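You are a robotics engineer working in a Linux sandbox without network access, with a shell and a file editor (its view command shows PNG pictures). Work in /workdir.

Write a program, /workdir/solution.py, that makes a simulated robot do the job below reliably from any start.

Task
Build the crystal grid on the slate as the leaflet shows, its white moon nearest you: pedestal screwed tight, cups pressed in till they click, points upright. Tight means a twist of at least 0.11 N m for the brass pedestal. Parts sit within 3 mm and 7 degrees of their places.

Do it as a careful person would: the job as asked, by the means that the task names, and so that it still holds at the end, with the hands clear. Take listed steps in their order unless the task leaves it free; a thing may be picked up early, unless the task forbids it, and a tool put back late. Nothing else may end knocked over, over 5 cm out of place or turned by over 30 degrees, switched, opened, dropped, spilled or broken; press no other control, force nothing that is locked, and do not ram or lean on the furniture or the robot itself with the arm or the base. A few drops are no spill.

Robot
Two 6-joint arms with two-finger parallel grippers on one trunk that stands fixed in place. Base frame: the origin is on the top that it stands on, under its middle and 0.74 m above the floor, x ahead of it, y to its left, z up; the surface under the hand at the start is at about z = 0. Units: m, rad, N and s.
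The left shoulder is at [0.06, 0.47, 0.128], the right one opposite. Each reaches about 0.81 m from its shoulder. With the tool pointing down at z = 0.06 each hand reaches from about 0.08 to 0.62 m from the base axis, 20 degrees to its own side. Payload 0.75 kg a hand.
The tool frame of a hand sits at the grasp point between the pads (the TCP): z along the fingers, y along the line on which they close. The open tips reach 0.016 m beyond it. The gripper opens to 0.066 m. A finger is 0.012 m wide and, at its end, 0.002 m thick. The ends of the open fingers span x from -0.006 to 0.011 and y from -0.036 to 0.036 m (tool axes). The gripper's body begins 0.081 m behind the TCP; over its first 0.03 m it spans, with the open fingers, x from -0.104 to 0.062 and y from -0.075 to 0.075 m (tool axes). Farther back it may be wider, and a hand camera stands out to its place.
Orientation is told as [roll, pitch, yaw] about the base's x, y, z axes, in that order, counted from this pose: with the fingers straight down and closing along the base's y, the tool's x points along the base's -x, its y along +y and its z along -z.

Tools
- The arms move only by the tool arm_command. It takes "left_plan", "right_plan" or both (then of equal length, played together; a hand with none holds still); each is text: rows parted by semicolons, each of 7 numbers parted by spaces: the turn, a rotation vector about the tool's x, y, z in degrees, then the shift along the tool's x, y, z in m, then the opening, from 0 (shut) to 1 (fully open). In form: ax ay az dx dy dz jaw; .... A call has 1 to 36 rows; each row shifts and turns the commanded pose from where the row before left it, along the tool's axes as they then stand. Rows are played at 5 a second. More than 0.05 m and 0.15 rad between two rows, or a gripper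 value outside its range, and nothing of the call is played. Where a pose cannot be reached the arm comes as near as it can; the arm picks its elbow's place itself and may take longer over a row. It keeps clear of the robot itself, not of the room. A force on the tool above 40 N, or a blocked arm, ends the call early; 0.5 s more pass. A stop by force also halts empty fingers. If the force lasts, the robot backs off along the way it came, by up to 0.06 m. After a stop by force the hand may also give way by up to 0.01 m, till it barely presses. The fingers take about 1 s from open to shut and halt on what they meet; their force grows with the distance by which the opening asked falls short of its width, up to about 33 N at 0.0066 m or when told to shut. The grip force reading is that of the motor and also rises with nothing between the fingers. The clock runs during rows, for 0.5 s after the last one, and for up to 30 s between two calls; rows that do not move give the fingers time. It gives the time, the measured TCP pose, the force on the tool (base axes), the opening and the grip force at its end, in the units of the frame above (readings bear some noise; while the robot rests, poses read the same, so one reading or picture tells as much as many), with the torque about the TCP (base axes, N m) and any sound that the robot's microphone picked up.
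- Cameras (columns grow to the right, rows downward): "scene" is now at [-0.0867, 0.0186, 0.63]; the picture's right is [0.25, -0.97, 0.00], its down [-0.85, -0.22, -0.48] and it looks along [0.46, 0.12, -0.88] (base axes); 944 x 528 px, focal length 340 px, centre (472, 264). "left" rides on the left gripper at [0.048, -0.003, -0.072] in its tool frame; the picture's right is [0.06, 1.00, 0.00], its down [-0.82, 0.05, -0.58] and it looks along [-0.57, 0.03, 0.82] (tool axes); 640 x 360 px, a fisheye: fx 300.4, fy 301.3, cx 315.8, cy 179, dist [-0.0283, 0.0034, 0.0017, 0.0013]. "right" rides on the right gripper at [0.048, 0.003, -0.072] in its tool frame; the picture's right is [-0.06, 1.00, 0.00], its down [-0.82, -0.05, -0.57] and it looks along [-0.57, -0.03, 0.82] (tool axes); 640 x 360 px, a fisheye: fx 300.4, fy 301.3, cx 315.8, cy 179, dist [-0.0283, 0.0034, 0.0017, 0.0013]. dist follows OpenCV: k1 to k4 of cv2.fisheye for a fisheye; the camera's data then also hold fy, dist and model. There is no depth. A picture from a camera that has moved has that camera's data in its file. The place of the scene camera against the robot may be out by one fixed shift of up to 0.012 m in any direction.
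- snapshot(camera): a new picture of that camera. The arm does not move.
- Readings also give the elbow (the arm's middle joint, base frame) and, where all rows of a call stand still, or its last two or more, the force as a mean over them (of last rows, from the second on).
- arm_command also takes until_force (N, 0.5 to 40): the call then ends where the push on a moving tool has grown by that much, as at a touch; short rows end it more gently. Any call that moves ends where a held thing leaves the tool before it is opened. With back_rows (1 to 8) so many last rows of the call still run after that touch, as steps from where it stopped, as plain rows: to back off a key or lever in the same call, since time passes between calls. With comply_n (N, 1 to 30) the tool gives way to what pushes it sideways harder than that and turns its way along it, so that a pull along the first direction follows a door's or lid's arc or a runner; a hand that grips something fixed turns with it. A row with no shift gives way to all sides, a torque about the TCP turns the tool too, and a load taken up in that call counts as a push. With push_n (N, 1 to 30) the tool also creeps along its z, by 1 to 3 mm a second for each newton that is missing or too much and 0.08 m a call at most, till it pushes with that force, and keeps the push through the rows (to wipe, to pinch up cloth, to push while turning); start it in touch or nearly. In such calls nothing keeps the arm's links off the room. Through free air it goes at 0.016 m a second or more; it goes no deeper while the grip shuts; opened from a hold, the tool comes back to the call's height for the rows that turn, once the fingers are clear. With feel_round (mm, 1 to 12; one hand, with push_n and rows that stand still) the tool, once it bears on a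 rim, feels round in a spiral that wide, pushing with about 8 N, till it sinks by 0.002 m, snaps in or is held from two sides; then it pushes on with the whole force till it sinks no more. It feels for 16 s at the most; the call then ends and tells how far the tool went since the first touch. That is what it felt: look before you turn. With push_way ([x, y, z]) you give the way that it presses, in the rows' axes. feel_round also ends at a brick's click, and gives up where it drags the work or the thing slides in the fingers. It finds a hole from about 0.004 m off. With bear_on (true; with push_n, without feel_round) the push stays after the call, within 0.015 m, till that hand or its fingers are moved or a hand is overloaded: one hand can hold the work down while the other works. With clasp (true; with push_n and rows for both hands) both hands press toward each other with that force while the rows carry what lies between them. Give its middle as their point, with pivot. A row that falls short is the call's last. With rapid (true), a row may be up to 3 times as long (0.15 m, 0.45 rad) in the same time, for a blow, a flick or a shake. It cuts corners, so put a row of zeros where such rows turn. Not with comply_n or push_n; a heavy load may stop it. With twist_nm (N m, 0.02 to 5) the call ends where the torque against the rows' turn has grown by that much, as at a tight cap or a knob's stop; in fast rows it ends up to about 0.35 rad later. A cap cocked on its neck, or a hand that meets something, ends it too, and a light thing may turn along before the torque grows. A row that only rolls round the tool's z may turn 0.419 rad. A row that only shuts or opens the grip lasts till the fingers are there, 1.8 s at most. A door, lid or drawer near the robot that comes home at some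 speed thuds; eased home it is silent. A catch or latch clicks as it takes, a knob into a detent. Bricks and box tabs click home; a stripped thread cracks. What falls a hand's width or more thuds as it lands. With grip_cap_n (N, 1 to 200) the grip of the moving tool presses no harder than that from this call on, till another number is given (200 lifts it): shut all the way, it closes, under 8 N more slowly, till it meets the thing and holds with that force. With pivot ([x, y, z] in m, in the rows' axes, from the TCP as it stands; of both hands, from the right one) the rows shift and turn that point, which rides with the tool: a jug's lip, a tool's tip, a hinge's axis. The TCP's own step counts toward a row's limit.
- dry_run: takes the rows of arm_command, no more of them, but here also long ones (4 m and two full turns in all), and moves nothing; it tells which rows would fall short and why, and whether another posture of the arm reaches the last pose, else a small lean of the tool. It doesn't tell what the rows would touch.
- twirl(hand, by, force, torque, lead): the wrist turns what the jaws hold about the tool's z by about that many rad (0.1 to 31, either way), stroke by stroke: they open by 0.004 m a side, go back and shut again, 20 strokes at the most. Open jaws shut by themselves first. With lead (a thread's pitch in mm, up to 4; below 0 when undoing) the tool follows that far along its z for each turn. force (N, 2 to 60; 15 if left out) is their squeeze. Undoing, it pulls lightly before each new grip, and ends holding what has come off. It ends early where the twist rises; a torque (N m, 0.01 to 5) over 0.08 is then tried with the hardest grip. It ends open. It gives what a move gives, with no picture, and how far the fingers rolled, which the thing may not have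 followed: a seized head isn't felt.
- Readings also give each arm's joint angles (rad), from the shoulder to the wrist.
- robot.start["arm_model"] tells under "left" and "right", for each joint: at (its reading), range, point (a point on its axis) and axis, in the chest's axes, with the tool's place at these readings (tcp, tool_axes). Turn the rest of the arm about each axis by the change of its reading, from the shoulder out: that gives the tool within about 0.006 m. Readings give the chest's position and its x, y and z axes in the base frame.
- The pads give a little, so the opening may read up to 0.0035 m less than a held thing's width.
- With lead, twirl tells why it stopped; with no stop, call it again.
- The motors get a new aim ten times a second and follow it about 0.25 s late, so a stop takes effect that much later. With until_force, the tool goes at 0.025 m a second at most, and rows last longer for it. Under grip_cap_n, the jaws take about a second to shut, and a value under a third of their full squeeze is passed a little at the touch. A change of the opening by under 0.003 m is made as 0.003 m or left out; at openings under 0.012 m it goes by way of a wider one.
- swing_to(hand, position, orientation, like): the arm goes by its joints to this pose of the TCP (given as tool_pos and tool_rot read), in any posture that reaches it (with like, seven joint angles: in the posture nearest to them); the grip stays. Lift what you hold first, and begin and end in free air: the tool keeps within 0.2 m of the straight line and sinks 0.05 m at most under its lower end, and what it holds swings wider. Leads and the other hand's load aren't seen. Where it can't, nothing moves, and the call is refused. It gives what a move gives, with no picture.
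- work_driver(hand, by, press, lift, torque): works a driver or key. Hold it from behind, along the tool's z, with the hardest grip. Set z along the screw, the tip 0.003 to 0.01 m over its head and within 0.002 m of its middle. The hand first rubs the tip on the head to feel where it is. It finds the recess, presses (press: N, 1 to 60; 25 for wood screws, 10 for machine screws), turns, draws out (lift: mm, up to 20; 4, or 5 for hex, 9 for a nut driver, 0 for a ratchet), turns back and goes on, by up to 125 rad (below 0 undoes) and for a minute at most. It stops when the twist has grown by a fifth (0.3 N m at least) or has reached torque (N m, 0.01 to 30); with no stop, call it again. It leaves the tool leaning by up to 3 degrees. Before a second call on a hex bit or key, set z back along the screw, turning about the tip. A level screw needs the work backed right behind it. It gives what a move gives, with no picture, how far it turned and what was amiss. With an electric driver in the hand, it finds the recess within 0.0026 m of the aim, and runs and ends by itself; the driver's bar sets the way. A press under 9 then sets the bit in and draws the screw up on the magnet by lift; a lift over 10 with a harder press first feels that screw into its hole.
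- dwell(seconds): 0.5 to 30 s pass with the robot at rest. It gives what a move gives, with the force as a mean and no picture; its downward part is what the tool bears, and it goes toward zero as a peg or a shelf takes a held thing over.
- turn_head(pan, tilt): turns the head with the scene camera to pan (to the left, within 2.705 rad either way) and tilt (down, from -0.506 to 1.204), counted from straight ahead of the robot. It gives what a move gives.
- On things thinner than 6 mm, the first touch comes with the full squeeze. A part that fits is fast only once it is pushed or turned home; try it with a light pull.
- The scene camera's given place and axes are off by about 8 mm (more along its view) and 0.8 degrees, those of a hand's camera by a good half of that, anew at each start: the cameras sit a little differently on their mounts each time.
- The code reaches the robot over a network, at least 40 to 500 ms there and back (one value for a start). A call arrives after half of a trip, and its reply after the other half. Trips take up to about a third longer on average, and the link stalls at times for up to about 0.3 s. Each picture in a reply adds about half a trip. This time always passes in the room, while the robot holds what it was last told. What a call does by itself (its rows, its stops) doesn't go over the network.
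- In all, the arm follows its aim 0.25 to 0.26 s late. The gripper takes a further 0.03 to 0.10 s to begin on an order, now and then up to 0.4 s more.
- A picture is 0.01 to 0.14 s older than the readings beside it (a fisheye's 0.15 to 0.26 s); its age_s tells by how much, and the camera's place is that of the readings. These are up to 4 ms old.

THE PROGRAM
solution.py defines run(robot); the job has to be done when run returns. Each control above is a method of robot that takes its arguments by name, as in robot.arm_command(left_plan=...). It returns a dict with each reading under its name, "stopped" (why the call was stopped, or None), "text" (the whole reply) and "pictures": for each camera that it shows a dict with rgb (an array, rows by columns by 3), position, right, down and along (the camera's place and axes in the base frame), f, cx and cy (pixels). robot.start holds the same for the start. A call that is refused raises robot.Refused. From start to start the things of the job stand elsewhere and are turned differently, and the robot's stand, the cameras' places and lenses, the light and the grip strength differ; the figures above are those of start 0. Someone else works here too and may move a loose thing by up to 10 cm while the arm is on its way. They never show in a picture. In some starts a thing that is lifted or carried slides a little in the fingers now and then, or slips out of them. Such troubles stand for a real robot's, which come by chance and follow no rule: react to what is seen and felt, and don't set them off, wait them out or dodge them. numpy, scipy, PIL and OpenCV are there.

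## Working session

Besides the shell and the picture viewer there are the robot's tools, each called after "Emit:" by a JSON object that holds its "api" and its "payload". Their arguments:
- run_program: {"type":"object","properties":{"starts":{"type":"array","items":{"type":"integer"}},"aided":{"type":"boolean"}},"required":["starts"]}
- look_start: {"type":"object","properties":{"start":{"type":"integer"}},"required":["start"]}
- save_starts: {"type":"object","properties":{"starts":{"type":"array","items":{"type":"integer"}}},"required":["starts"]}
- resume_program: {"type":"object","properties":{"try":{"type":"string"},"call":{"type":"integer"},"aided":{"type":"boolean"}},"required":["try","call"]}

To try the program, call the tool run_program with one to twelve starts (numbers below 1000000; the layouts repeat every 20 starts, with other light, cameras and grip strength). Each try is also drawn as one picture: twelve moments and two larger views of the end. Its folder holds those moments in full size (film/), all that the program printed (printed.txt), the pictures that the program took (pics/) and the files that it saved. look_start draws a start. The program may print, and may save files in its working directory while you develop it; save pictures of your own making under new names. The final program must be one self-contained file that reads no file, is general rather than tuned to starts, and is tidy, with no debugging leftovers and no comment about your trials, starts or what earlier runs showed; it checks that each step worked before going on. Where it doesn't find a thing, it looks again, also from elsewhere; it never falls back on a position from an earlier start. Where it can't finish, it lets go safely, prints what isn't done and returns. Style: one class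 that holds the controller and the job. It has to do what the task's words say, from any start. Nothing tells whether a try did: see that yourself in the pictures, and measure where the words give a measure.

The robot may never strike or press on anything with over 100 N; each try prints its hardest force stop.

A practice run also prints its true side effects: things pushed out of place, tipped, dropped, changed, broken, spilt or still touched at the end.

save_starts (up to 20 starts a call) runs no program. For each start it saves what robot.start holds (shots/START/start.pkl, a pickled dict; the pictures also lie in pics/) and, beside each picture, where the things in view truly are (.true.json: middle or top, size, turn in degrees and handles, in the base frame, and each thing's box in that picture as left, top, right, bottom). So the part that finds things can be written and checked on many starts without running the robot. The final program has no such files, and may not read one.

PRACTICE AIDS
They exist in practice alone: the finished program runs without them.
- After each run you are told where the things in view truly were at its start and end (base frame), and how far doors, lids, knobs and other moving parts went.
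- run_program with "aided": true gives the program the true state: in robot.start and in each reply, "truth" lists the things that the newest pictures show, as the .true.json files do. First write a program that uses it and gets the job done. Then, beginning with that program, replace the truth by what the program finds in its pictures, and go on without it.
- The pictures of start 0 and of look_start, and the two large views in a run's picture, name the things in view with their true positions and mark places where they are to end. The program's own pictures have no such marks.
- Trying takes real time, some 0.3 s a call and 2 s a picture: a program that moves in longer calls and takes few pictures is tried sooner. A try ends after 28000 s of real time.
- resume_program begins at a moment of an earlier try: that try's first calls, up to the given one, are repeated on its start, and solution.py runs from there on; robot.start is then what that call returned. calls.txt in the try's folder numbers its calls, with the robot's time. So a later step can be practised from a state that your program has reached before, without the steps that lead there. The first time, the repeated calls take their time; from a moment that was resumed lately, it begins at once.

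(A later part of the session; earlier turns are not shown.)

```bash
cd /workdir && grep -n "screw_down" -r src | head; cat src/20_const.py; sed -n '/def screw_down/,/^    def [a-z_]*(self.*):$/p' src/60_job.py
```

```text
src/60_job.py:306:    def screw_down(self, arm):
src/60_job.py:402:            self.screw_down(arm)
# The robot.
SIDE = {"left": 1, "right": -1}
FINGERS_DOWN = np.diag([-1.0, 1.0, -1.0, 1.0])
FULL_OPENING = 66 * MM
FINGER_TIPS = 16 * MM
PADS = np.array([1.5, 0, 8]) * MM
REAL_JOINTS = [0, 1, 3, 4, 5, 6]
JOINT_STIFFNESS = np.array([43.0, 265.0, 227.0, 78.0, 37.0, 10.4])
SHOULDER_BACK = 0.47
SHOULDER_ROOM = 93 * MM
MOST_LEAN = 46 * DEG
MOST_PITCH = 55 * DEG
FISHEYE_CENTRE_SHIFT = np.array([1.25, 0.8])
# How far an arm's foot (6), its last five joints and its camera's seat (6) may be off.
ARM_DOUBT = np.array([0.03, 0.03, 0.02, 0.015, 0.015, 0.03, 0.02, 0.02, 0.06, 0.06, 0.06,
                      0.005, 0.005, 0.005, 0.008, 0.008, 0.008])

# The slate: its frame lies in the middle of its top, with x pointing away from the moon.
SLATE_RADIUS = 140 * MM
TABLE_LEVEL, MAT_LEVEL = -25 * MM, -16 * MM
SPOKES = np.array([[np.cos(a), np.sin(a), 0.0] for a in np.arange(12) * 30 * DEG])
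SOCKETS = 62 * MM * SPOKES[0::2]
HOLES = 108 * MM * SPOKES[1::2]
MOON = -105 * MM * AHEAD + np.vstack([radius * MM * SPOKES for radius in (7, 14, 22)])
GOLD_CIRCLES = np.array([(0, 0, radius * MM) for radius in (61.75, 123.8, 133.8)]
                        + [(x, y, radius * MM) for x, y, _ in SOCKETS for radius in (61.75, 14.2)]
                        + [(x, y, 7.7 * MM) for x, y, _ in HOLES])

# Each colour's range of hue, saturation and brightness, with the slate's grey as the unit.
COLOURS = {"brass": [(33, 44), (0.6, 1.1), (0.4, 2.2)],
           "pink": [(-30, 8), (0.3, 0.58), (1.05, 3.0)],
           "white": [(-999, 999), (-0.19, 0.19), (1.22, 3.0)],
           "red": [(-3, 15), (0.5, 0.95), (0.7, 2.2)],
           "orange": [(15, 30), (0.6, 1.0), (1.0, 2.9)],
           "yellow": [(40, 52), (0.55, 1.0), (1.25, 2.9)],
           "green": [(85, 147), (0.25, 0.75), (0.5, 2.1)],
           "teal": [(150, 200), (0.28, 0.8), (0.5, 2.1)],
           "blue": [(215, 255), (0.28, 0.85), (0.5, 2.1)],
           "purple": [(258, 305), (0.27, 0.75), (0.45, 2.1)]}

# Seeing and trying.
FAINT_EDGE = 0.008
GOOD_LIKENESS = 0.42
FAIR_LIKENESS = 0.3
MOST_SETBACKS = 12

# Pan and tilt of the head.
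HEAD_POSES = [(0.0, 1.1), (0.2, 1.15), (-0.2, 1.0)]

# Poses of the left hand; the right one takes their mirror images.
PARKING = np.array([0.34, 0.36, 0.22])
# x, y, z, yaw and lean about x and y over the slate.
CALIBRATION_POSES = [(0.0, 0.08, 0.09, -1.5, 0.25, 0.2), (-0.06, 0.03, 0.07, -0.7, -0.25, -0.2),
                     (-0.04, -0.03, 0.08, 0.5, -0.15, 0.1), (0.03, 0.0, 0.08, 0.0, 0.0, 0.3),
                     (-0.04, 0.04, 0.07, 0.1, 0.25, -0.15), (0.04, 0.05, 0.09, -1.9, -0.25, 0.1),
                     (-0.06, 0.2, 0.13, -1.0, 0.15, -0.1), (0.05, 0.22, 0.14, -1.7, -0.1, 0.0)]
LOOKOUTS = [(0.1, 0.3), (0.05, 0.12), (-0.1, 0.1), (-0.25, 0.16), (-0.08, 0.28)]
MEETING = np.array([-0.02, 0.0, 0.18])

    def screw_down(self, arm):
        """Turns the pedestal clockwise, stroke by stroke, till the twist shows that it is tight."""
        twists, backward = [], np.sign(forward(arm.chain, arm.angles)[1][5, 5])
        self.move(arm, raised(self.around_pedestal(arm), 3 * MM), speed=0.05)
        for _ in range(7):
            self.play(arm, [np.r_[arm.aim[:5], 2.8 * backward]] * 2)
            self.track_slate(self.look(arm))
            goal = self.around_pedestal(arm)
            self.move(arm, goal, speed=0.05)
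            self.settle(arm, goal)
            self.grip(arm, 0)
            if self.width(arm) < PEDESTAL.top[1] - 6 * MM:
                raise Setback("the fingers missed it")
            while arm.angles[5] * backward > -2.55:
                rise = max(twists[-5:]) - np.median(twists) if twists else 0
                goal = nudge(goal, np.r_[0, 0, 0, -UP * np.interp(rise, (0.04, 0.08, 0.15), (0.21, 0.06, 0.025))])
                goal[:2, 3] = (goal[:2, 3] + self.tool(arm)[:2, 3]) / 2
                self.move(arm, raised(goal, self.height_over(arm, goal) - 2 * MM), free=False)
                twists.append(self.readings[arm.name + "_ft_torque"][2])
                if np.mean(twists[-2:]) > min(np.median(twists), IDLE_TWIST) + TIGHT_TWIST:
                    print(twists[-30:], np.median(twists)) #DBG
                    self.say('tight', arm, goal) #DBG
                    return self.let_go(arm)
            self.say('stroke', arm, goal) #DBG
            self.let_go(arm)
        raise Setback("it does not get tight")

    def around_pedestal(self, arm):
```

```bash
cd /workdir && cat dev/build.sh dev/full.py dev/sum.sh dev/f25.py dev/f24.py; wc -l src/*
```

```text
#!/bin/bash
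# usage: build.sh [experiment file]
cd /workdir
cat src/*.py dev/hook.py > dev/sol.py
if [ -n "$1" ]; then cat dev/sol.py $1 > solution.py; else cat src/*.py | grep -v '#DBG' > solution.py; fi
python3 -c "import solution"
def experiment(j): j.build()
#!/bin/bash
for r in "$@"; do echo "#### $r"; grep -E "^(DROP|The |Getting|Clearing|Not done|Trace)|STUDY|SLID|handover|gone|stopped|STOP" /workdir/runs/$r/dbg.txt | sed -E 's/^(Not done).*/\1/; s/ +/ /g; s/^ held.*\| //; s/(handover cost [0-9.]+ pitch [0-9]+ [0-9]+).*/\1/' | cut -c1-110 | uniq -c | sed -E 's/^ +1 //'; done
from t import *
import glob,re
im=np.full((400,1200,3),255,np.uint8); rng=np.random.default_rng(0); pk=[]
for d in sorted(glob.glob('../runs/02[68]_*') if len(sys.argv)<2 else glob.glob('../runs/'+sys.argv[1]+'_*')):
    L=pickle.load(open(d+'/log.pkl','rb'))['log']; txt=open(d+'/dbg.txt').read()
    n=int(re.findall(r'(\d+) +\d+s tight',txt)[-1]); arm='left' if 'left_plan' in L[n-1]['k'] else 'right'
    a=0;P=[]; E=[e['o'] for e in L[:n] if arm+'_width' in e['o']]
    for e,p in zip(E[:-60:-1],E[-2::-1]):
        if e[arm+'_width']<0.035 and p[arm+'_width']<0.035:
            P.append((a,e[arm+'_ft_torque'][2])); a+=abs(e[arm+'_joint angles'][6]-p[arm+'_joint angles'][6])
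    pk.append(P[0][1]); c=rng.integers(0,200,3).tolist()
    Q=np.array([(1150-a*500,380-t*400) for a,t in P]).astype(np.int32); cv2.polylines(im,[Q],0,c,1,cv2.LINE_AA)
for t in np.arange(0,1,0.1): cv2.putText(im,'%.1f -'%t,(1155,int(384-t*400)),0,0.4,(0,0,0))
for a in np.arange(0,2.3,0.2): cv2.putText(im,'|%.1f'%a,(int(1150-a*500),397),0,0.4,(0,0,0))
cv2.imwrite('m1.jpg',im); print(pk)
from t import *
import glob,os,re
np.set_printoptions(precision=2)
for d in sorted(glob.glob('../runs/'+sys.argv[1]+'_*')):
    L=pickle.load(open(d+'/log.pkl','rb'))['log']; txt=open(d+'/dbg.txt').read()
    n=int(re.findall(r'(\d+) +\d+s tight',txt)[-1]); arm='left' if 'left_plan' in L[n-1]['k'] else 'right'
    tw=[e['o'][arm+'_ft_torque'][2] for e in L[n-12:n]]
    heard=[l for e in L for l in e['o']['text'].split('\n') if l.startswith('heard')]
    F=max(norm(e['o'][a+'_force']) for e in L for a in SIDE if a+'_force' in e['o'])
    T=[e['o']['truth'] for e in L if 'truth' in e['o'] and e['control']=='snapshot'][-1]
    put=np.array([[float(x) for x in re.findall(r'-?[\d.]+',l)] for l in txt.split('\n') if 'PUT' in l])
    print(d[-3:],np.array(tw),len(heard),'F %.0f'%F,'n',len(T),'tilt',max(t['tilt'] for t in T if 'ball' not in t['name']),'put',np.abs(put[:,:3]).max(axis=0),put[:,6].min(),'press',max(map(int,re.findall(r'press (\d+)',txt))))
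print(set(heard)); print([(t['name'],t.get('centre')) for t in T if 'cup' in t['name'] or 'slate' in t['name']])
   24 src/10_geom.py
   59 src/20_const.py
  267 src/30_fun.py
  240 src/35_see.py
   75 src/40_hand.py
  310 src/50_ctl.py
  525 src/60_job.py
 1500 total
```

```bash
cd /workdir && cat src/10_geom.py src/30_fun.py src/35_see.py
```

```text
"""Builds the crystal grid on the slate, as the leaflet shows it.

Each arm first learns its errors from the slate's golden pattern. The head finds the parts by their
colours; the hands then measure each part by its edges: where it stands, how it lies in the fingers
and how it sits in the end. A part that has fallen over is turned upright by passing it from one
hand to the other.
"""

import functools
import itertools
from types import SimpleNamespace

import cv2
import numpy as np
from numpy.linalg import inv, norm
from scipy.optimize import linear_sum_assignment
from scipy.spatial import cKDTree
from scipy.spatial.distance import cdist
from scipy.spatial.transform import Rotation

MM = 0.001
DEG = np.pi / 180
AHEAD, LEFT, UP = np.eye(3)


# ---------------------------------------------------------------- poses and kinematics

def pose(shift=(0, 0, 0), turn=(0, 0, 0)):
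    """A 4x4 pose from a shift and a rotation vector."""
    result = np.eye(4)
    result[:3, :3] = cv2.Rodrigues(np.array(turn, float))[0]
    result[:3, 3] = shift
    return result


def apply(frame, points):
    return np.asarray(points) @ frame[:3, :3].T + frame[:3, 3]


def gap(to, start):
    """The shift and the turn, in the outer axes, that lead from one pose to another."""
    turn = Rotation.from_matrix(to[:3, :3] @ start[:3, :3].T).as_rotvec()
    return np.r_[to[:3, 3] - start[:3, 3], turn]


def nudge(start, step):
    """The pose shifted by step[:3] and turned in place by step[3:]; undoes gap."""
    result = pose(start[:3, 3] + step[:3], step[3:])
    result[:3, :3] = result[:3, :3] @ start[:3, :3]
    return result


def raised(frame, height):
    return pose(UP * height) @ frame


def drawn_back(tool, distance, aside=0.0):
    return tool @ pose((0, aside, -distance))


def grid(step, *reaches):
    """Evenly spaced points that reach so far to either side along x, y and z."""
    counts = np.round(np.divide(reaches, step)).astype(int)
    return step * (np.argwhere(np.ones(2 * counts + 1)) - counts)


def disc(radius, level):
    """Points on the top and down the side of a round slab."""
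    points = grid(2 * MM, radius, radius, 6 * MM) + UP * (level - 6 * MM)
    depth = np.minimum(radius - norm(points[:, :2], axis=1), level + MM - points[:, 2])
    return points[(depth >= 0) & (depth < 2 * MM)]


def hand_pose(position, yaw=0.0, lean=(0.0, 0.0)):
    """The tool pointing down with its camera facing along yaw, leant about x and y."""
    return pose(position, (*lean, 0)) @ pose(turn=UP * yaw) @ FINGERS_DOWN


def yaw_of(frame):
    return np.arctan2(-frame[0, 1], frame[1, 1])


def tilt_of(frame):
    return np.arccos(np.clip(frame[2, 2], -1, 1))


def lean_of(tool):
    return tilt_of(tool @ FINGERS_DOWN)


def wrap(angle, period=2 * np.pi):
    return (angle + period / 2) % period - period / 2


def unit(vectors):
    return vectors / (norm(vectors, axis=-1, keepdims=True) + 1e-12)


def slopes(function, size, step=1e-6):
    """A function's value at zero and its Jacobian there."""
    value = function(np.zeros(size))
    return value, np.array([function(e * step) - value for e in np.eye(size)]).T / step


def forward(chain, angles):
    """The tool's pose in the base frame at these joint angles, and its Jacobian."""
    frame, axes, points = np.eye(4), [], []
    for axis, point, angle in zip(chain.axes, chain.points, angles - chain.angles):
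        axes.append(frame[:3, :3] @ axis)
        points.append(apply(frame, point))
        link = pose(turn=axis * angle)
        link[:3, 3] = point - link[:3, :3] @ point
        frame = frame @ link
    tool = frame @ chain.tool
    return tool, np.hstack([np.cross(axes, tool[:3, 3] - points), axes]).T


def inverse(chain, tool, angles):
    """The joint angles near the given ones that put the tool at a pose, or None."""
    for _ in range(40):
        reached, jacobian = forward(chain, angles)
        miss = gap(tool, reached)
        if norm(miss) < 1e-6:
            return angles
        step = np.linalg.solve(jacobian.T @ jacobian + 1e-6 * np.eye(6), jacobian.T @ miss)
        angles = angles + step * min(1.0, 0.4 / np.abs(step).max())
    return None


def level_path(chain, start, end):
    """Postures that keep the TCP near a straight line, however far the wrist has to bend."""
    count = int(np.abs(end - start).max() / 0.08) + 5
    path = np.linspace(start, end, count)
    line = np.linspace(*(forward(chain, angles)[0][:3, 3] for angles in (start, end)), count)
    # The forearm keeps still while the wrist passes through straight.
    path[:, 3] *= np.interp(abs(path[:, 4]), (0.2, max(min(abs(start[4]), abs(end[4])), 0.3)), (0, 1))
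    for angles, position in zip(path, line):
        farthest_back = min(angles[1], 0.2 - SHOULDER_BACK)
        for _ in range(6):
            reached, jacobian = forward(chain, angles)
            angles[:2] += np.linalg.solve(jacobian[:3, :3], position - reached[:3, 3])[:2]
            angles[1] = max(angles[1], farthest_back)
            reached, jacobian = forward(chain, angles)
            angles[2] += (position[2] - reached[2, 3]) / jacobian[2, 2]
    return path


# ---------------------------------------------------------------- cameras

def lens_factor(view, angle):
    return np.polyval([*view.bend[::-1], 1.0], angle ** 2)


def to_pixels(view, points):
    """Where points of the world show in a view."""
    local = (np.asarray(points) - view.pose[:3, 3]) @ view.pose[:3, :3]
    if view.bend is None:
        return local[..., :2] / local[..., 2:] * view.focal + view.centre
    off_axis = norm(local[..., :2], axis=-1, keepdims=True) + 1e-12
    angle = np.arctan2(off_axis, local[..., 2:])
    return local[..., :2] * angle * lens_factor(view, angle) / off_axis * view.focal + view.centre


def to_rays(view, pixels):
    """Unit rays through pixels, in the camera's axes."""
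    flat = (pixels - view.centre) / view.focal
    radius = norm(flat, axis=-1, keepdims=True) + 1e-12
    angle = np.arctan(radius)
    if view.bend is not None:
        for _ in range(6):
            angle = radius / lens_factor(view, angle)
    return np.concatenate([flat * np.sin(angle) / radius, np.cos(angle)], axis=-1)


def sample(image, pixels):
    """An image's values at a 1-D or 2-D array of pixel positions; 0 outside of it."""
    pixels = np.asarray(pixels, np.float32)
    if pixels.ndim == 2:
        return sample(image, pixels[None])[0]
    return cv2.remap(image, pixels[..., 0], pixels[..., 1], cv2.INTER_LINEAR)


def on_plane(camera, rays):
    """Where rays of a camera meet the plane z = 0."""
    ways = rays @ camera[:3, :3].T
    return camera[:2, 3] - ways[..., :2] * camera[2, 3] / np.minimum(ways[..., 2:], -1e-3)


# ---------------------------------------------------------------- seeing the slate

def gold_lines(view):
    """Rays to the middles of thin golden lines, and to a pixel across and along them."""
    red, green, blue = cv2.split(view.rgb)
    gold = blur(red + 0.5 * green - 0.7 * blue, 0.7 if view.bend is None else 1.2)
    dx, dy, dxx, dyy, dxy = (cv2.Sobel(gold, cv2.CV_32F, i, j) / (8 if i + j == 1 else 4)
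                             for i, j in ((1, 0), (0, 1), (2, 0), (0, 2), (1, 1)))
    spread = np.hypot((dxx - dyy) / 2, dxy)
    across, along = (dxx + dyy) / 2 - spread, (dxx + dyy) / 2 + spread
    angle = 0.5 * np.arctan2(-2 * dxy, dyy - dxx)
    offset = -(dx * np.cos(angle) + dy * np.sin(angle)) / np.minimum(across, -1e-6)
    crest = ((np.abs(offset) < 0.55) & (np.abs(along) < -0.45 * across)
             & (-across > 0.03 * (blur(green, 3) + 15))
             & (blur(red - blue, 1) > blur(red - blue, 4) + 1))
    crest[:3] = crest[-3:] = crest[:, :3] = crest[:, -3:] = False
    normals = np.c_[np.cos(angle[crest]), np.sin(angle[crest])]
    pixels = np.argwhere(crest)[:, ::-1] + normals * offset[crest][:, None]
    return to_rays(view, np.stack([pixels, pixels + normals, pixels + normals[:, ::-1] * (1, -1)]))


def blur(image, sigma):
    return cv2.GaussianBlur(image, (0, 0), sigma)


def search_slate(camera, lines, reach, turns):
    """The camera's pose over the slate, found by sliding and turning the pattern."""
    cell = 2 * MM
    inner, outer = int(SLATE_RADIUS / cell), int((SLATE_RADIUS + reach) / cell)
    cells = np.round(on_plane(camera, lines[0]) / cell).astype(int)
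    cells = cells[(np.abs(cells) <= outer).all(axis=1)] + outer
    seen = np.zeros((2 * outer + 1,) * 2, np.float32)
    seen[cells[:, 1], cells[:, 0]] = 1
    seen, found = blur(seen, 1), []
    for turn in turns:
        drawn = np.zeros((2 * inner + 1,) * 2, np.float32)
        middles = GOLD_CIRCLES[:, :2] @ pose(turn=UP * turn)[:2, :2].T / cell + inner
        for middle, radius in zip(middles, GOLD_CIRCLES[:, 2] / cell):
            cv2.circle(drawn, np.round(middle * 16).astype(int), int(radius * 16), 1, shift=4)
        match = cv2.matchTemplate(seen, blur(drawn, 0.7) - blur(drawn, 3), cv2.TM_CCORR)
        _, score, _, corner = cv2.minMaxLoc(match)
        shift = (np.array(corner) + inner - outer) * cell
        found.append((score, inv(pose((*shift, 0), UP * turn)) @ camera))
    return max(found, key=lambda item: item[0])[1]


def fit_slate(camera, lines):
    """Refines a camera's pose over the slate; also gives how many line pixels agree."""
    agreeing = 0
    for slack in (8, 5, 3, 2, 1.5, 1, 0.6, 0.4, 0.3):
        near = norm(on_plane(camera, lines[0]), axis=1) < SLATE_RADIUS + 5 * MM
        spot, beside, ahead = on_plane(camera, lines[:, near])
        tangent = unit(ahead - spot)
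        pixel = np.abs(((beside - spot) * tangent[:, ::-1] * (1, -1)).sum(axis=1)) + 1e-9
        spokes = spot[:, None] - GOLD_CIRCLES[:, :2]
        length = np.hypot(spokes[..., 0], spokes[..., 1])
        askew = np.abs(np.einsum("pcx,px->pc", spokes, tangent)) / length
        cost = np.abs(length - GOLD_CIRCLES[:, 2]) + 0.05 * np.maximum(askew - 0.25, 0)
        miss = cost.min(axis=1) / pixel
        keep = miss < 4 * slack
        if keep.sum() < 30:
            return camera, 0
        circles, rays = GOLD_CIRCLES[cost.argmin(axis=1)[keep]], lines[0, near][keep]
        weight = 1 / (1 + (miss[keep] / slack) ** 2) / pixel[keep]
        value, jacobian = slopes(lambda step: weight * (
            norm(on_plane(nudge(camera, step), rays) - circles[:, :2], axis=1) - circles[:, 2]), 6)
        damping = np.diag([3e4] * 3 + [3e3] * 3) * slack ** 2
        camera = nudge(camera, -np.linalg.solve(jacobian.T @ jacobian + damping, jacobian.T @ value))
        agreeing = int((miss < 0.7).sum())
    return camera, agreeing


def find_slate(view, expected, reach, turns, least_share=0.4):
    """The slate's pose in the world as a view shows it, and how many line pixels agree."""
    lines = gold_lines(view)
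    guesses = [inv(expected) @ view.pose]
    if reach:
        guesses = [fit_slate(search_slate(raised(guesses[0], rise * MM), lines, reach, turns), lines)[0]
                   for rise in (-24, -12, 0, 12, 24)]
    camera, agreeing = max((fit_slate(guess, lines) for guess in guesses), key=lambda fit: fit[1])
    on_slate = (norm(on_plane(camera, lines[0]), axis=1) < SLATE_RADIUS - 3 * MM).sum()
    return view.pose @ inv(camera), agreeing * (agreeing > least_share * on_slate)


def given_pose(picture):
    axes = np.transpose([picture["right"], picture["down"], picture["along"]])
    return pose(picture["position"], Rotation.from_matrix(axes).as_rotvec())


def make_view(picture, camera, **facts):
    """A picture together with its lens and the camera's true pose."""
    rgb, bend = picture["rgb"].astype(np.float32), picture.get("dist")
    centre = np.array([picture["cx"], picture["cy"]])
    return SimpleNamespace(rgb=rgb, contrast=contrast_of(rgb), pose=camera, bend=bend,
                           focal=np.array([picture["f"], picture.get("fy", picture["f"])]),
                           centre=centre - 0.5 if bend is None else centre + FISHEYE_CENTRE_SHIFT,
                           **facts)


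def slate_grey(view):
    """The colour in which a view shows the bare slate."""
    points = np.vstack([radius * MM * SPOKES for radius in (30, 40, 88, 95, 117)])
    return np.median(sample(view.rgb, to_pixels(view, points))[in_sight(view, points)], axis=0)

# ---------------------------------------------------------------- seeing the parts

def make_shape(name, profile, sides=48, rolls=False, fastens=False, topples=0, **measures):
    """The edges of a solid with so many sides around a profile of (radius, height) in mm."""
    profile = np.array(profile, float)
    radius, height = profile.max(axis=0)
    body = cv2.fillPoly(np.zeros((256, 128), np.uint8), [np.round(4 * profile).astype(int)], 1)
    line = np.vstack([np.linspace(a, b, int(norm(b - a) / 2) + 2)[:-1]
                      for a, b in zip(profile, profile[1:])] + [profile[-1]])
    turn = np.arange(49) * 2 * np.pi / 48
    stretch = np.cos(np.pi / sides) / np.cos(turn % (2 * np.pi / sides) - np.pi / sides)
    ring = np.c_[stretch * np.cos(turn), stretch * np.sin(turn), 0 * turn]
    mesh = (line[:, None, :1] * ring + (line[:, None, 1:] - height / 2) * UP) * MM
    faces = unit(np.cross(mesh[1:, 1:] - mesh[:-1, :-1], mesh[1:, :-1] - mesh[:-1, 1:]))
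    level = mesh[1:-1, :-1], mesh[1:-1, 1:], faces[:-1], faces[1:]
    upright = mesh[:-1, :-1], mesh[1:, :-1], faces, np.roll(faces, 1, axis=1)
    starts, ends, near, far = (np.vstack([a.reshape(-1, 3), b.reshape(-1, 3)])
                               for a, b in zip(level, upright))
    return SimpleNamespace(
        name=name, sides=sides, rolls=rolls, fastens=fastens, topples=topples,
        middles=(starts + ends) / 2, spans=ends - starts, faces=np.array([near, far]),
        sharp=(near * far).sum(axis=1) < np.cos(25 * DEG), body=cv2.erode(body, None),
        skin=np.random.default_rng(0).permutation(mesh[:, :-1].reshape(-1, 3)),
        radius=radius * MM, height=height * MM,
        **{key: np.multiply(value, MM) for key, value in measures.items()})


def in_sight(view, points):
    """Which points lie within a view and clear of its own fingers."""
    pixels = to_pixels(view, points)
    seen = ((pixels > 2) & (pixels < np.array(view.rgb.shape[1::-1]) - 3)).all(axis=-1)
    seen &= unit(points - view.pose[:3, 3]) @ view.pose[:3, 2] > np.cos(62 * DEG)
    if view.tool is None:
        return seen
    eye, local = (apply(inv(view.tool), p) / MM for p in (view.pose[:3, 3], points))
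    at_tips = eye + (local - eye) * (FINGER_TIPS / MM - eye[2]) / np.maximum(local[..., 2:] - eye[2], 1)
    ahead, aside = at_tips[..., 0], np.abs(at_tips[..., 1]) - view.width / MM / 2
    return seen & ~((aside > np.maximum(-0.36 * ahead - 2, -1)) & (ahead < np.maximum(12 - 0.6 * aside, -18))
                    & (np.abs(local[..., 1]) > view.width / MM / 2 - 1))


def outline(view, shape, where):
    """The edges that a part shows in a view: their middles, ways across and lengths."""
    rays = unit(apply(inv(where), view.pose[:3, 3]) - shape.middles)
    near, far = (shape.faces * rays).sum(axis=2) > 0
    drawn = (near != far) | (shape.sharp & near)
    middles, spans, rays = shape.middles[drawn], shape.spans[drawn], rays[drawn]
    along = np.where(shape.sharp[drawn, None], spans, np.cross(rays, shape.faces[:, drawn].sum(axis=0)))
    across = unit(np.cross(along, rays))
    lengths = np.abs((np.cross(across, rays) * spans).sum(axis=1))
    path = middles[:, None] + rays[:, None] * np.geomspace(1.5, 50, 16)[:, None] * MM
    in_body = np.stack([norm(path[..., :2], axis=2), path[..., 2] + shape.height / 2], axis=2) * 4 / MM
    clear = ~sample(shape.body, in_body).any(axis=1) | (shape.sides == 6)
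    middles, across = apply(where, middles), across @ where[:3, :3].T
    return middles[clear], across[clear], lengths[clear]


def edge_strength(view, points, across):
    """How sharply a view's colour changes at points: across an edge, and in all."""
    pixels = to_pixels(view, points)
    along = np.cross(across, points - view.pose[:3, 3])
    y, x = np.moveaxis(unit(to_pixels(view, points + MM * along) - pixels), -1, 0)
    xx, xy, yy = np.moveaxis(sample(view.contrast, pixels), -1, 0)
    return np.sqrt(np.abs(xx * x * x - 2 * xy * x * y + yy * y * y)), np.sqrt(xx + yy)


def likeness(views, shape, where, shifts=np.zeros((1, 3))):
    """For each shift of a part, the share of its edges that the views bear out."""
    agreeing, expected = 0, 0
    for view in views:
        middles, across, lengths = outline(view, shape, where)
        crossing, total = edge_strength(view, middles + shifts[:, None], across)
        seen = lengths * in_sight(view, middles)
        agreeing += (crossing / (total + 1e-6)) ** 16 * total / (total + FAINT_EDGE) @ seen
        expected += seen.sum() + 0.2 * (lengths - seen).sum()
    return agreeing / expected


def fit_part(views, shape, where, doubt):
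    """Draws a part's outline onto the edges in the views; doubt is the covariance of its pose."""
    start, steps = where, np.linspace(-1, 1, 41)
    for slack in np.array([1.2, 1.0, 0.8, 0.6, 0.5, 0.4, 0.3, 0.3]) * MM:
        stiffness, pull = inv(doubt), inv(doubt) @ gap(start, where)
        for view in views:
            middles, across, lengths = outline(view, shape, where)
            coarseness = max(1.0, norm(where[:3, 3] - view.pose[:3, 3]) / 0.1)
            offsets = steps * 3 * slack * coarseness
            strength = edge_strength(view, middles + offsets[:, None, None] * across, across)[0]
            before, here, after = strength[:-2], strength[1:-1], strength[2:]
            peaks = (here > before) & (here >= after)
            merit = peaks * here ** 2 / (here ** 2 + (4 * FAINT_EDGE) ** 2) / (1 + 9 * steps[1:-1, None] ** 2)
            best = merit.argmax(axis=0), np.arange(len(middles))
            bulge = np.maximum(2 * here - before - after, 1e-9)
            miss = offsets[1:-1][best[0]] + ((after - before) / bulge / 2)[best] * np.diff(offsets)[0]
            weight = merit[best] ** 2 * lengths * in_sight(view, middles) / (0.5 * coarseness) ** 2 / MM ** 3
            jacobian = np.c_[across, np.cross(middles - where[:3, 3], across)]
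            stiffness = stiffness + jacobian.T * weight @ jacobian
            pull = pull + jacobian.T * weight @ miss
        where = nudge(where, np.linalg.solve(stiffness, pull))
    return where


def spread(shifts, turns, axes=np.eye(4)):
    """A pose's covariance from its doubt in mm along and in degrees about a frame's axes."""
    root = np.kron(np.eye(2), axes[:3, :3]) * np.r_[np.full(3, MM) * shifts, np.full(3, DEG) * turns]
    return root @ root.T


def contrast_of(rgb):
    """The products xx, xy and yy of a picture's relative slopes in brightness and hue."""
    dx, dy = (cv2.Sobel(blur(rgb, 0.9), cv2.CV_32F, i, 1 - i) / 8 / (blur(rgb, 6) + 12) for i in (1, 0))
    dx, dy = (2.5 * slope - 1.5 * slope.mean(axis=2, keepdims=True) for slope in (dx, dy))
    return np.dstack([(a * b).mean(axis=2) for a, b in ((dx, dx), (dx, dy), (dy, dy))])


def colour_match(view, colour):
    """How well each pixel of a view has a colour, from 0 to 1."""
    low, high = np.float32(COLOURS[colour]).T
    off = cv2.cvtColor(cv2.medianBlur(view.rgb, 5) / view.grey, cv2.COLOR_RGB2HSV) - (low + high) / 2
    off[..., 0] = wrap(off[..., 0], 360)
    return 1 / (1 + ((2 * off / (high - low)) ** 12).sum(axis=2))


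def tints_within(view, shape, where, shifts):
    """For each shift of a part, a view's tint at points spread evenly within its outline."""
    points = apply(where, 0.9 * shape.skin)
    cell = view.focal * shape.radius / 4 / norm(where[:3, 3] - view.pose[:3, 3])
    cells = np.round(to_pixels(view, points) / cell) @ (1, 1000)
    points = points[np.unique(cells, return_index=True)[1]]
    return sample(view.tint, to_pixels(view, points + shifts[:, None]))


def cover(views, shape, where, shifts=np.zeros((1, 3))):
    """For each shift of a part, the mean of the views' tint within its outline."""
    return np.hstack([tints_within(view, shape, where, shifts) for view in views]).mean(axis=1)


def covered_area(views, shape, where, shifts):
    """For each shift of a part, how much of the views' tint its outline takes in."""
    return sum(tints_within(view, shape, where, shifts).sum(axis=1)
               / norm(where[:3, 3] + shifts - view.pose[:3, 3], axis=1) ** 2 for view in views)


def best_shifts(measure, views, shape, poses, shifts, count):
    """Gives each pose the shift that a measure rates best, and keeps so many of the best."""
    scores = np.array([measure(views, shape, where, shifts) for where in poses])
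    ranking = np.argsort(-scores.max(axis=1))[:count]
    return [pose(shifts[scores[index].argmax()]) @ poses[index] for index in ranking]


def search_part(views, shape, poses, shifts, doubt, count=2):
    """The pose, near one of these, whose edges the views bear out best, and its likeness."""
    fits = [fit_part(views, shape, where, doubt)
            for where in best_shifts(likeness, views, shape, poses, shifts, count)]
    return max(((where, likeness(views, shape, where)[0]) for where in fits), key=lambda fit: fit[1])


def spins(shape, where):
    """The pose turned about the part's axis in the ways that look different."""
    return [where @ pose(turn=UP * angle * DEG) for angle in np.arange(0, 360 / shape.sides, 7.5)]


def search_fallen_part(views, shape, position):
    """The pose and the likeness of a part that lies in any way near a position."""
    turns = [pose(turn=UP * heading) @ pose(turn=AHEAD * tilt)
             for tilt in np.arange(0, shape.topples + 1, 15) * DEG
             for heading in np.linspace(0, 2 * np.pi, int(22 * np.sin(tilt)) + 1, endpoint=False)]
    rough, = best_shifts(covered_area, views, shape, [pose(position) @ turn for turn in turns[::8]],
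                         grid(5 * MM, 25 * MM, 25 * MM, 30 * MM), 1)
    poses = [spun for measure in (cover, covered_area)
             for where in best_shifts(measure, views, shape, [pose(rough[:3, 3]) @ turn for turn in turns],
                                      grid(3 * MM, 9 * MM, 9 * MM, 9 * MM), 40)
             for spun in spins(shape, where)[::2]]
    return search_part(views, shape, poses, grid(1.3 * MM, 4 * MM, 4 * MM, 4 * MM), spread(3, 8), 10)


def from_above(view, image, level):
    """A level grid of points over the table, and the values that an image of a view has there."""
    points = (grid(2 * MM, 0.36, 0.52, 0) + UP * level).reshape(361, -1, 3)
    return points, sample(image, to_pixels(view, points))


def find_blobs(view, shape):
    """The places, best first, where a view's tint shows a patch as large as a part."""
    points, tint = from_above(view, view.tint, shape.stored)
    patches = blur(tint, shape.radius / MM / 3) - blur(tint, shape.radius / MM * 1.5)
    peaks = (patches == cv2.dilate(patches, np.ones((11, 11)))) & (patches > 0.2)
    return points[peaks][np.argsort(-patches[peaks])[:8]]


def find_leaflet(view):
    """Points of the sheet that leans behind the slate; none where there is no such sheet."""
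    points, white = from_above(view, colour_match(view, "white"), TABLE_LEVEL)
    paper = points[(white > 0.5) & (points[..., 0] > SLATE_RADIUS)]
    if len(paper) < 2000:
        return np.zeros((0, 3))
    foot = paper[paper[:, 0] < np.percentile(paper[:, 0], 20)]
    right, left = np.percentile(foot[:, 1], [1, 99])
    sheet = grid(8 * MM, 0, (left - right) / 2 + 0.02, 0.15) + UP * 0.15
    return apply(pose((np.percentile(foot[:, 0], 2), (left + right) / 2, TABLE_LEVEL), LEFT * 0.45), sheet)


def ball_profile(radius):
    return [(radius * np.sin(a), radius - radius * np.cos(a)) for a in np.linspace(0, np.pi, 37)]


# topples: the most, in degrees, by which a fallen part tilts. The other measures are in mm.
# top, waist: where the pads take a part along and across its axis, and its width there.
# rack: the level on which it waits. stored, seated: the level of its middle there and on the slate.
# entry: how far it goes down into its seat. sunk: from what height on the seat guides it.
PEDESTAL = make_shape(
    "pedestal", [(0, 0), (14, 0), (14, 11.5), (8, 16), (8, 37), (16.8, 43), (16.8, 55), (14, 55),
                 (14, 46), (0, 46)], fastens=True, topples=180,
    top=(16, 34), waist=(-21, 28), rack=-16, stored=11, seated=27.5, entry=10, sunk=5.5)
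CUP = make_shape(
    "cup", [(0, 0), (4, 0), (4, 10), (11.85, 10), (11.85, 24), (9.5, 24), (9.5, 18), (0, 18)],
    fastens=True, topples=180,
    top=(8.5, 24), waist=(2.5, 24), rack=-3, stored=-0.7, seated=2, entry=10, sunk=4.5)
POINT = make_shape(
    "point", [(0, 0), (11.55, 0), (11.55, 42), (1.2, 56), (0, 56)], sides=6, topples=135,
    top=(4, 20), waist=(-18, 20), rack=-3, stored=13.5, seated=16.5, entry=11.5, sunk=3.5)
BALL = make_shape(
    "ball", ball_profile(14.6), rolls=True,
    top=(-1, 30), waist=(0, 30), rack=-9, stored=4.5, seated=25.6, entry=3, sunk=2)
AMETHYST = make_shape(
    "amethyst", ball_profile(21.9), rolls=True,
    top=(-3, 44), waist=(0, 44), rack=-9, stored=10.5, seated=72, entry=5, sunk=2)

# The leaflet's steps: the kind of part, its colours and their places.
STEPS = [(PEDESTAL, ["brass"], [0 * UP]),
         (CUP, ["brass"] * 6, HOLES),
         (POINT, ["pink", "white"] * 3, SOCKETS),
         (BALL, ["yellow", "orange", "red", "blue", "teal", "green"], HOLES),
         (AMETHYST, ["purple"], [0 * UP])]


class Setback(Exception):
    """A step did not work out."""
```

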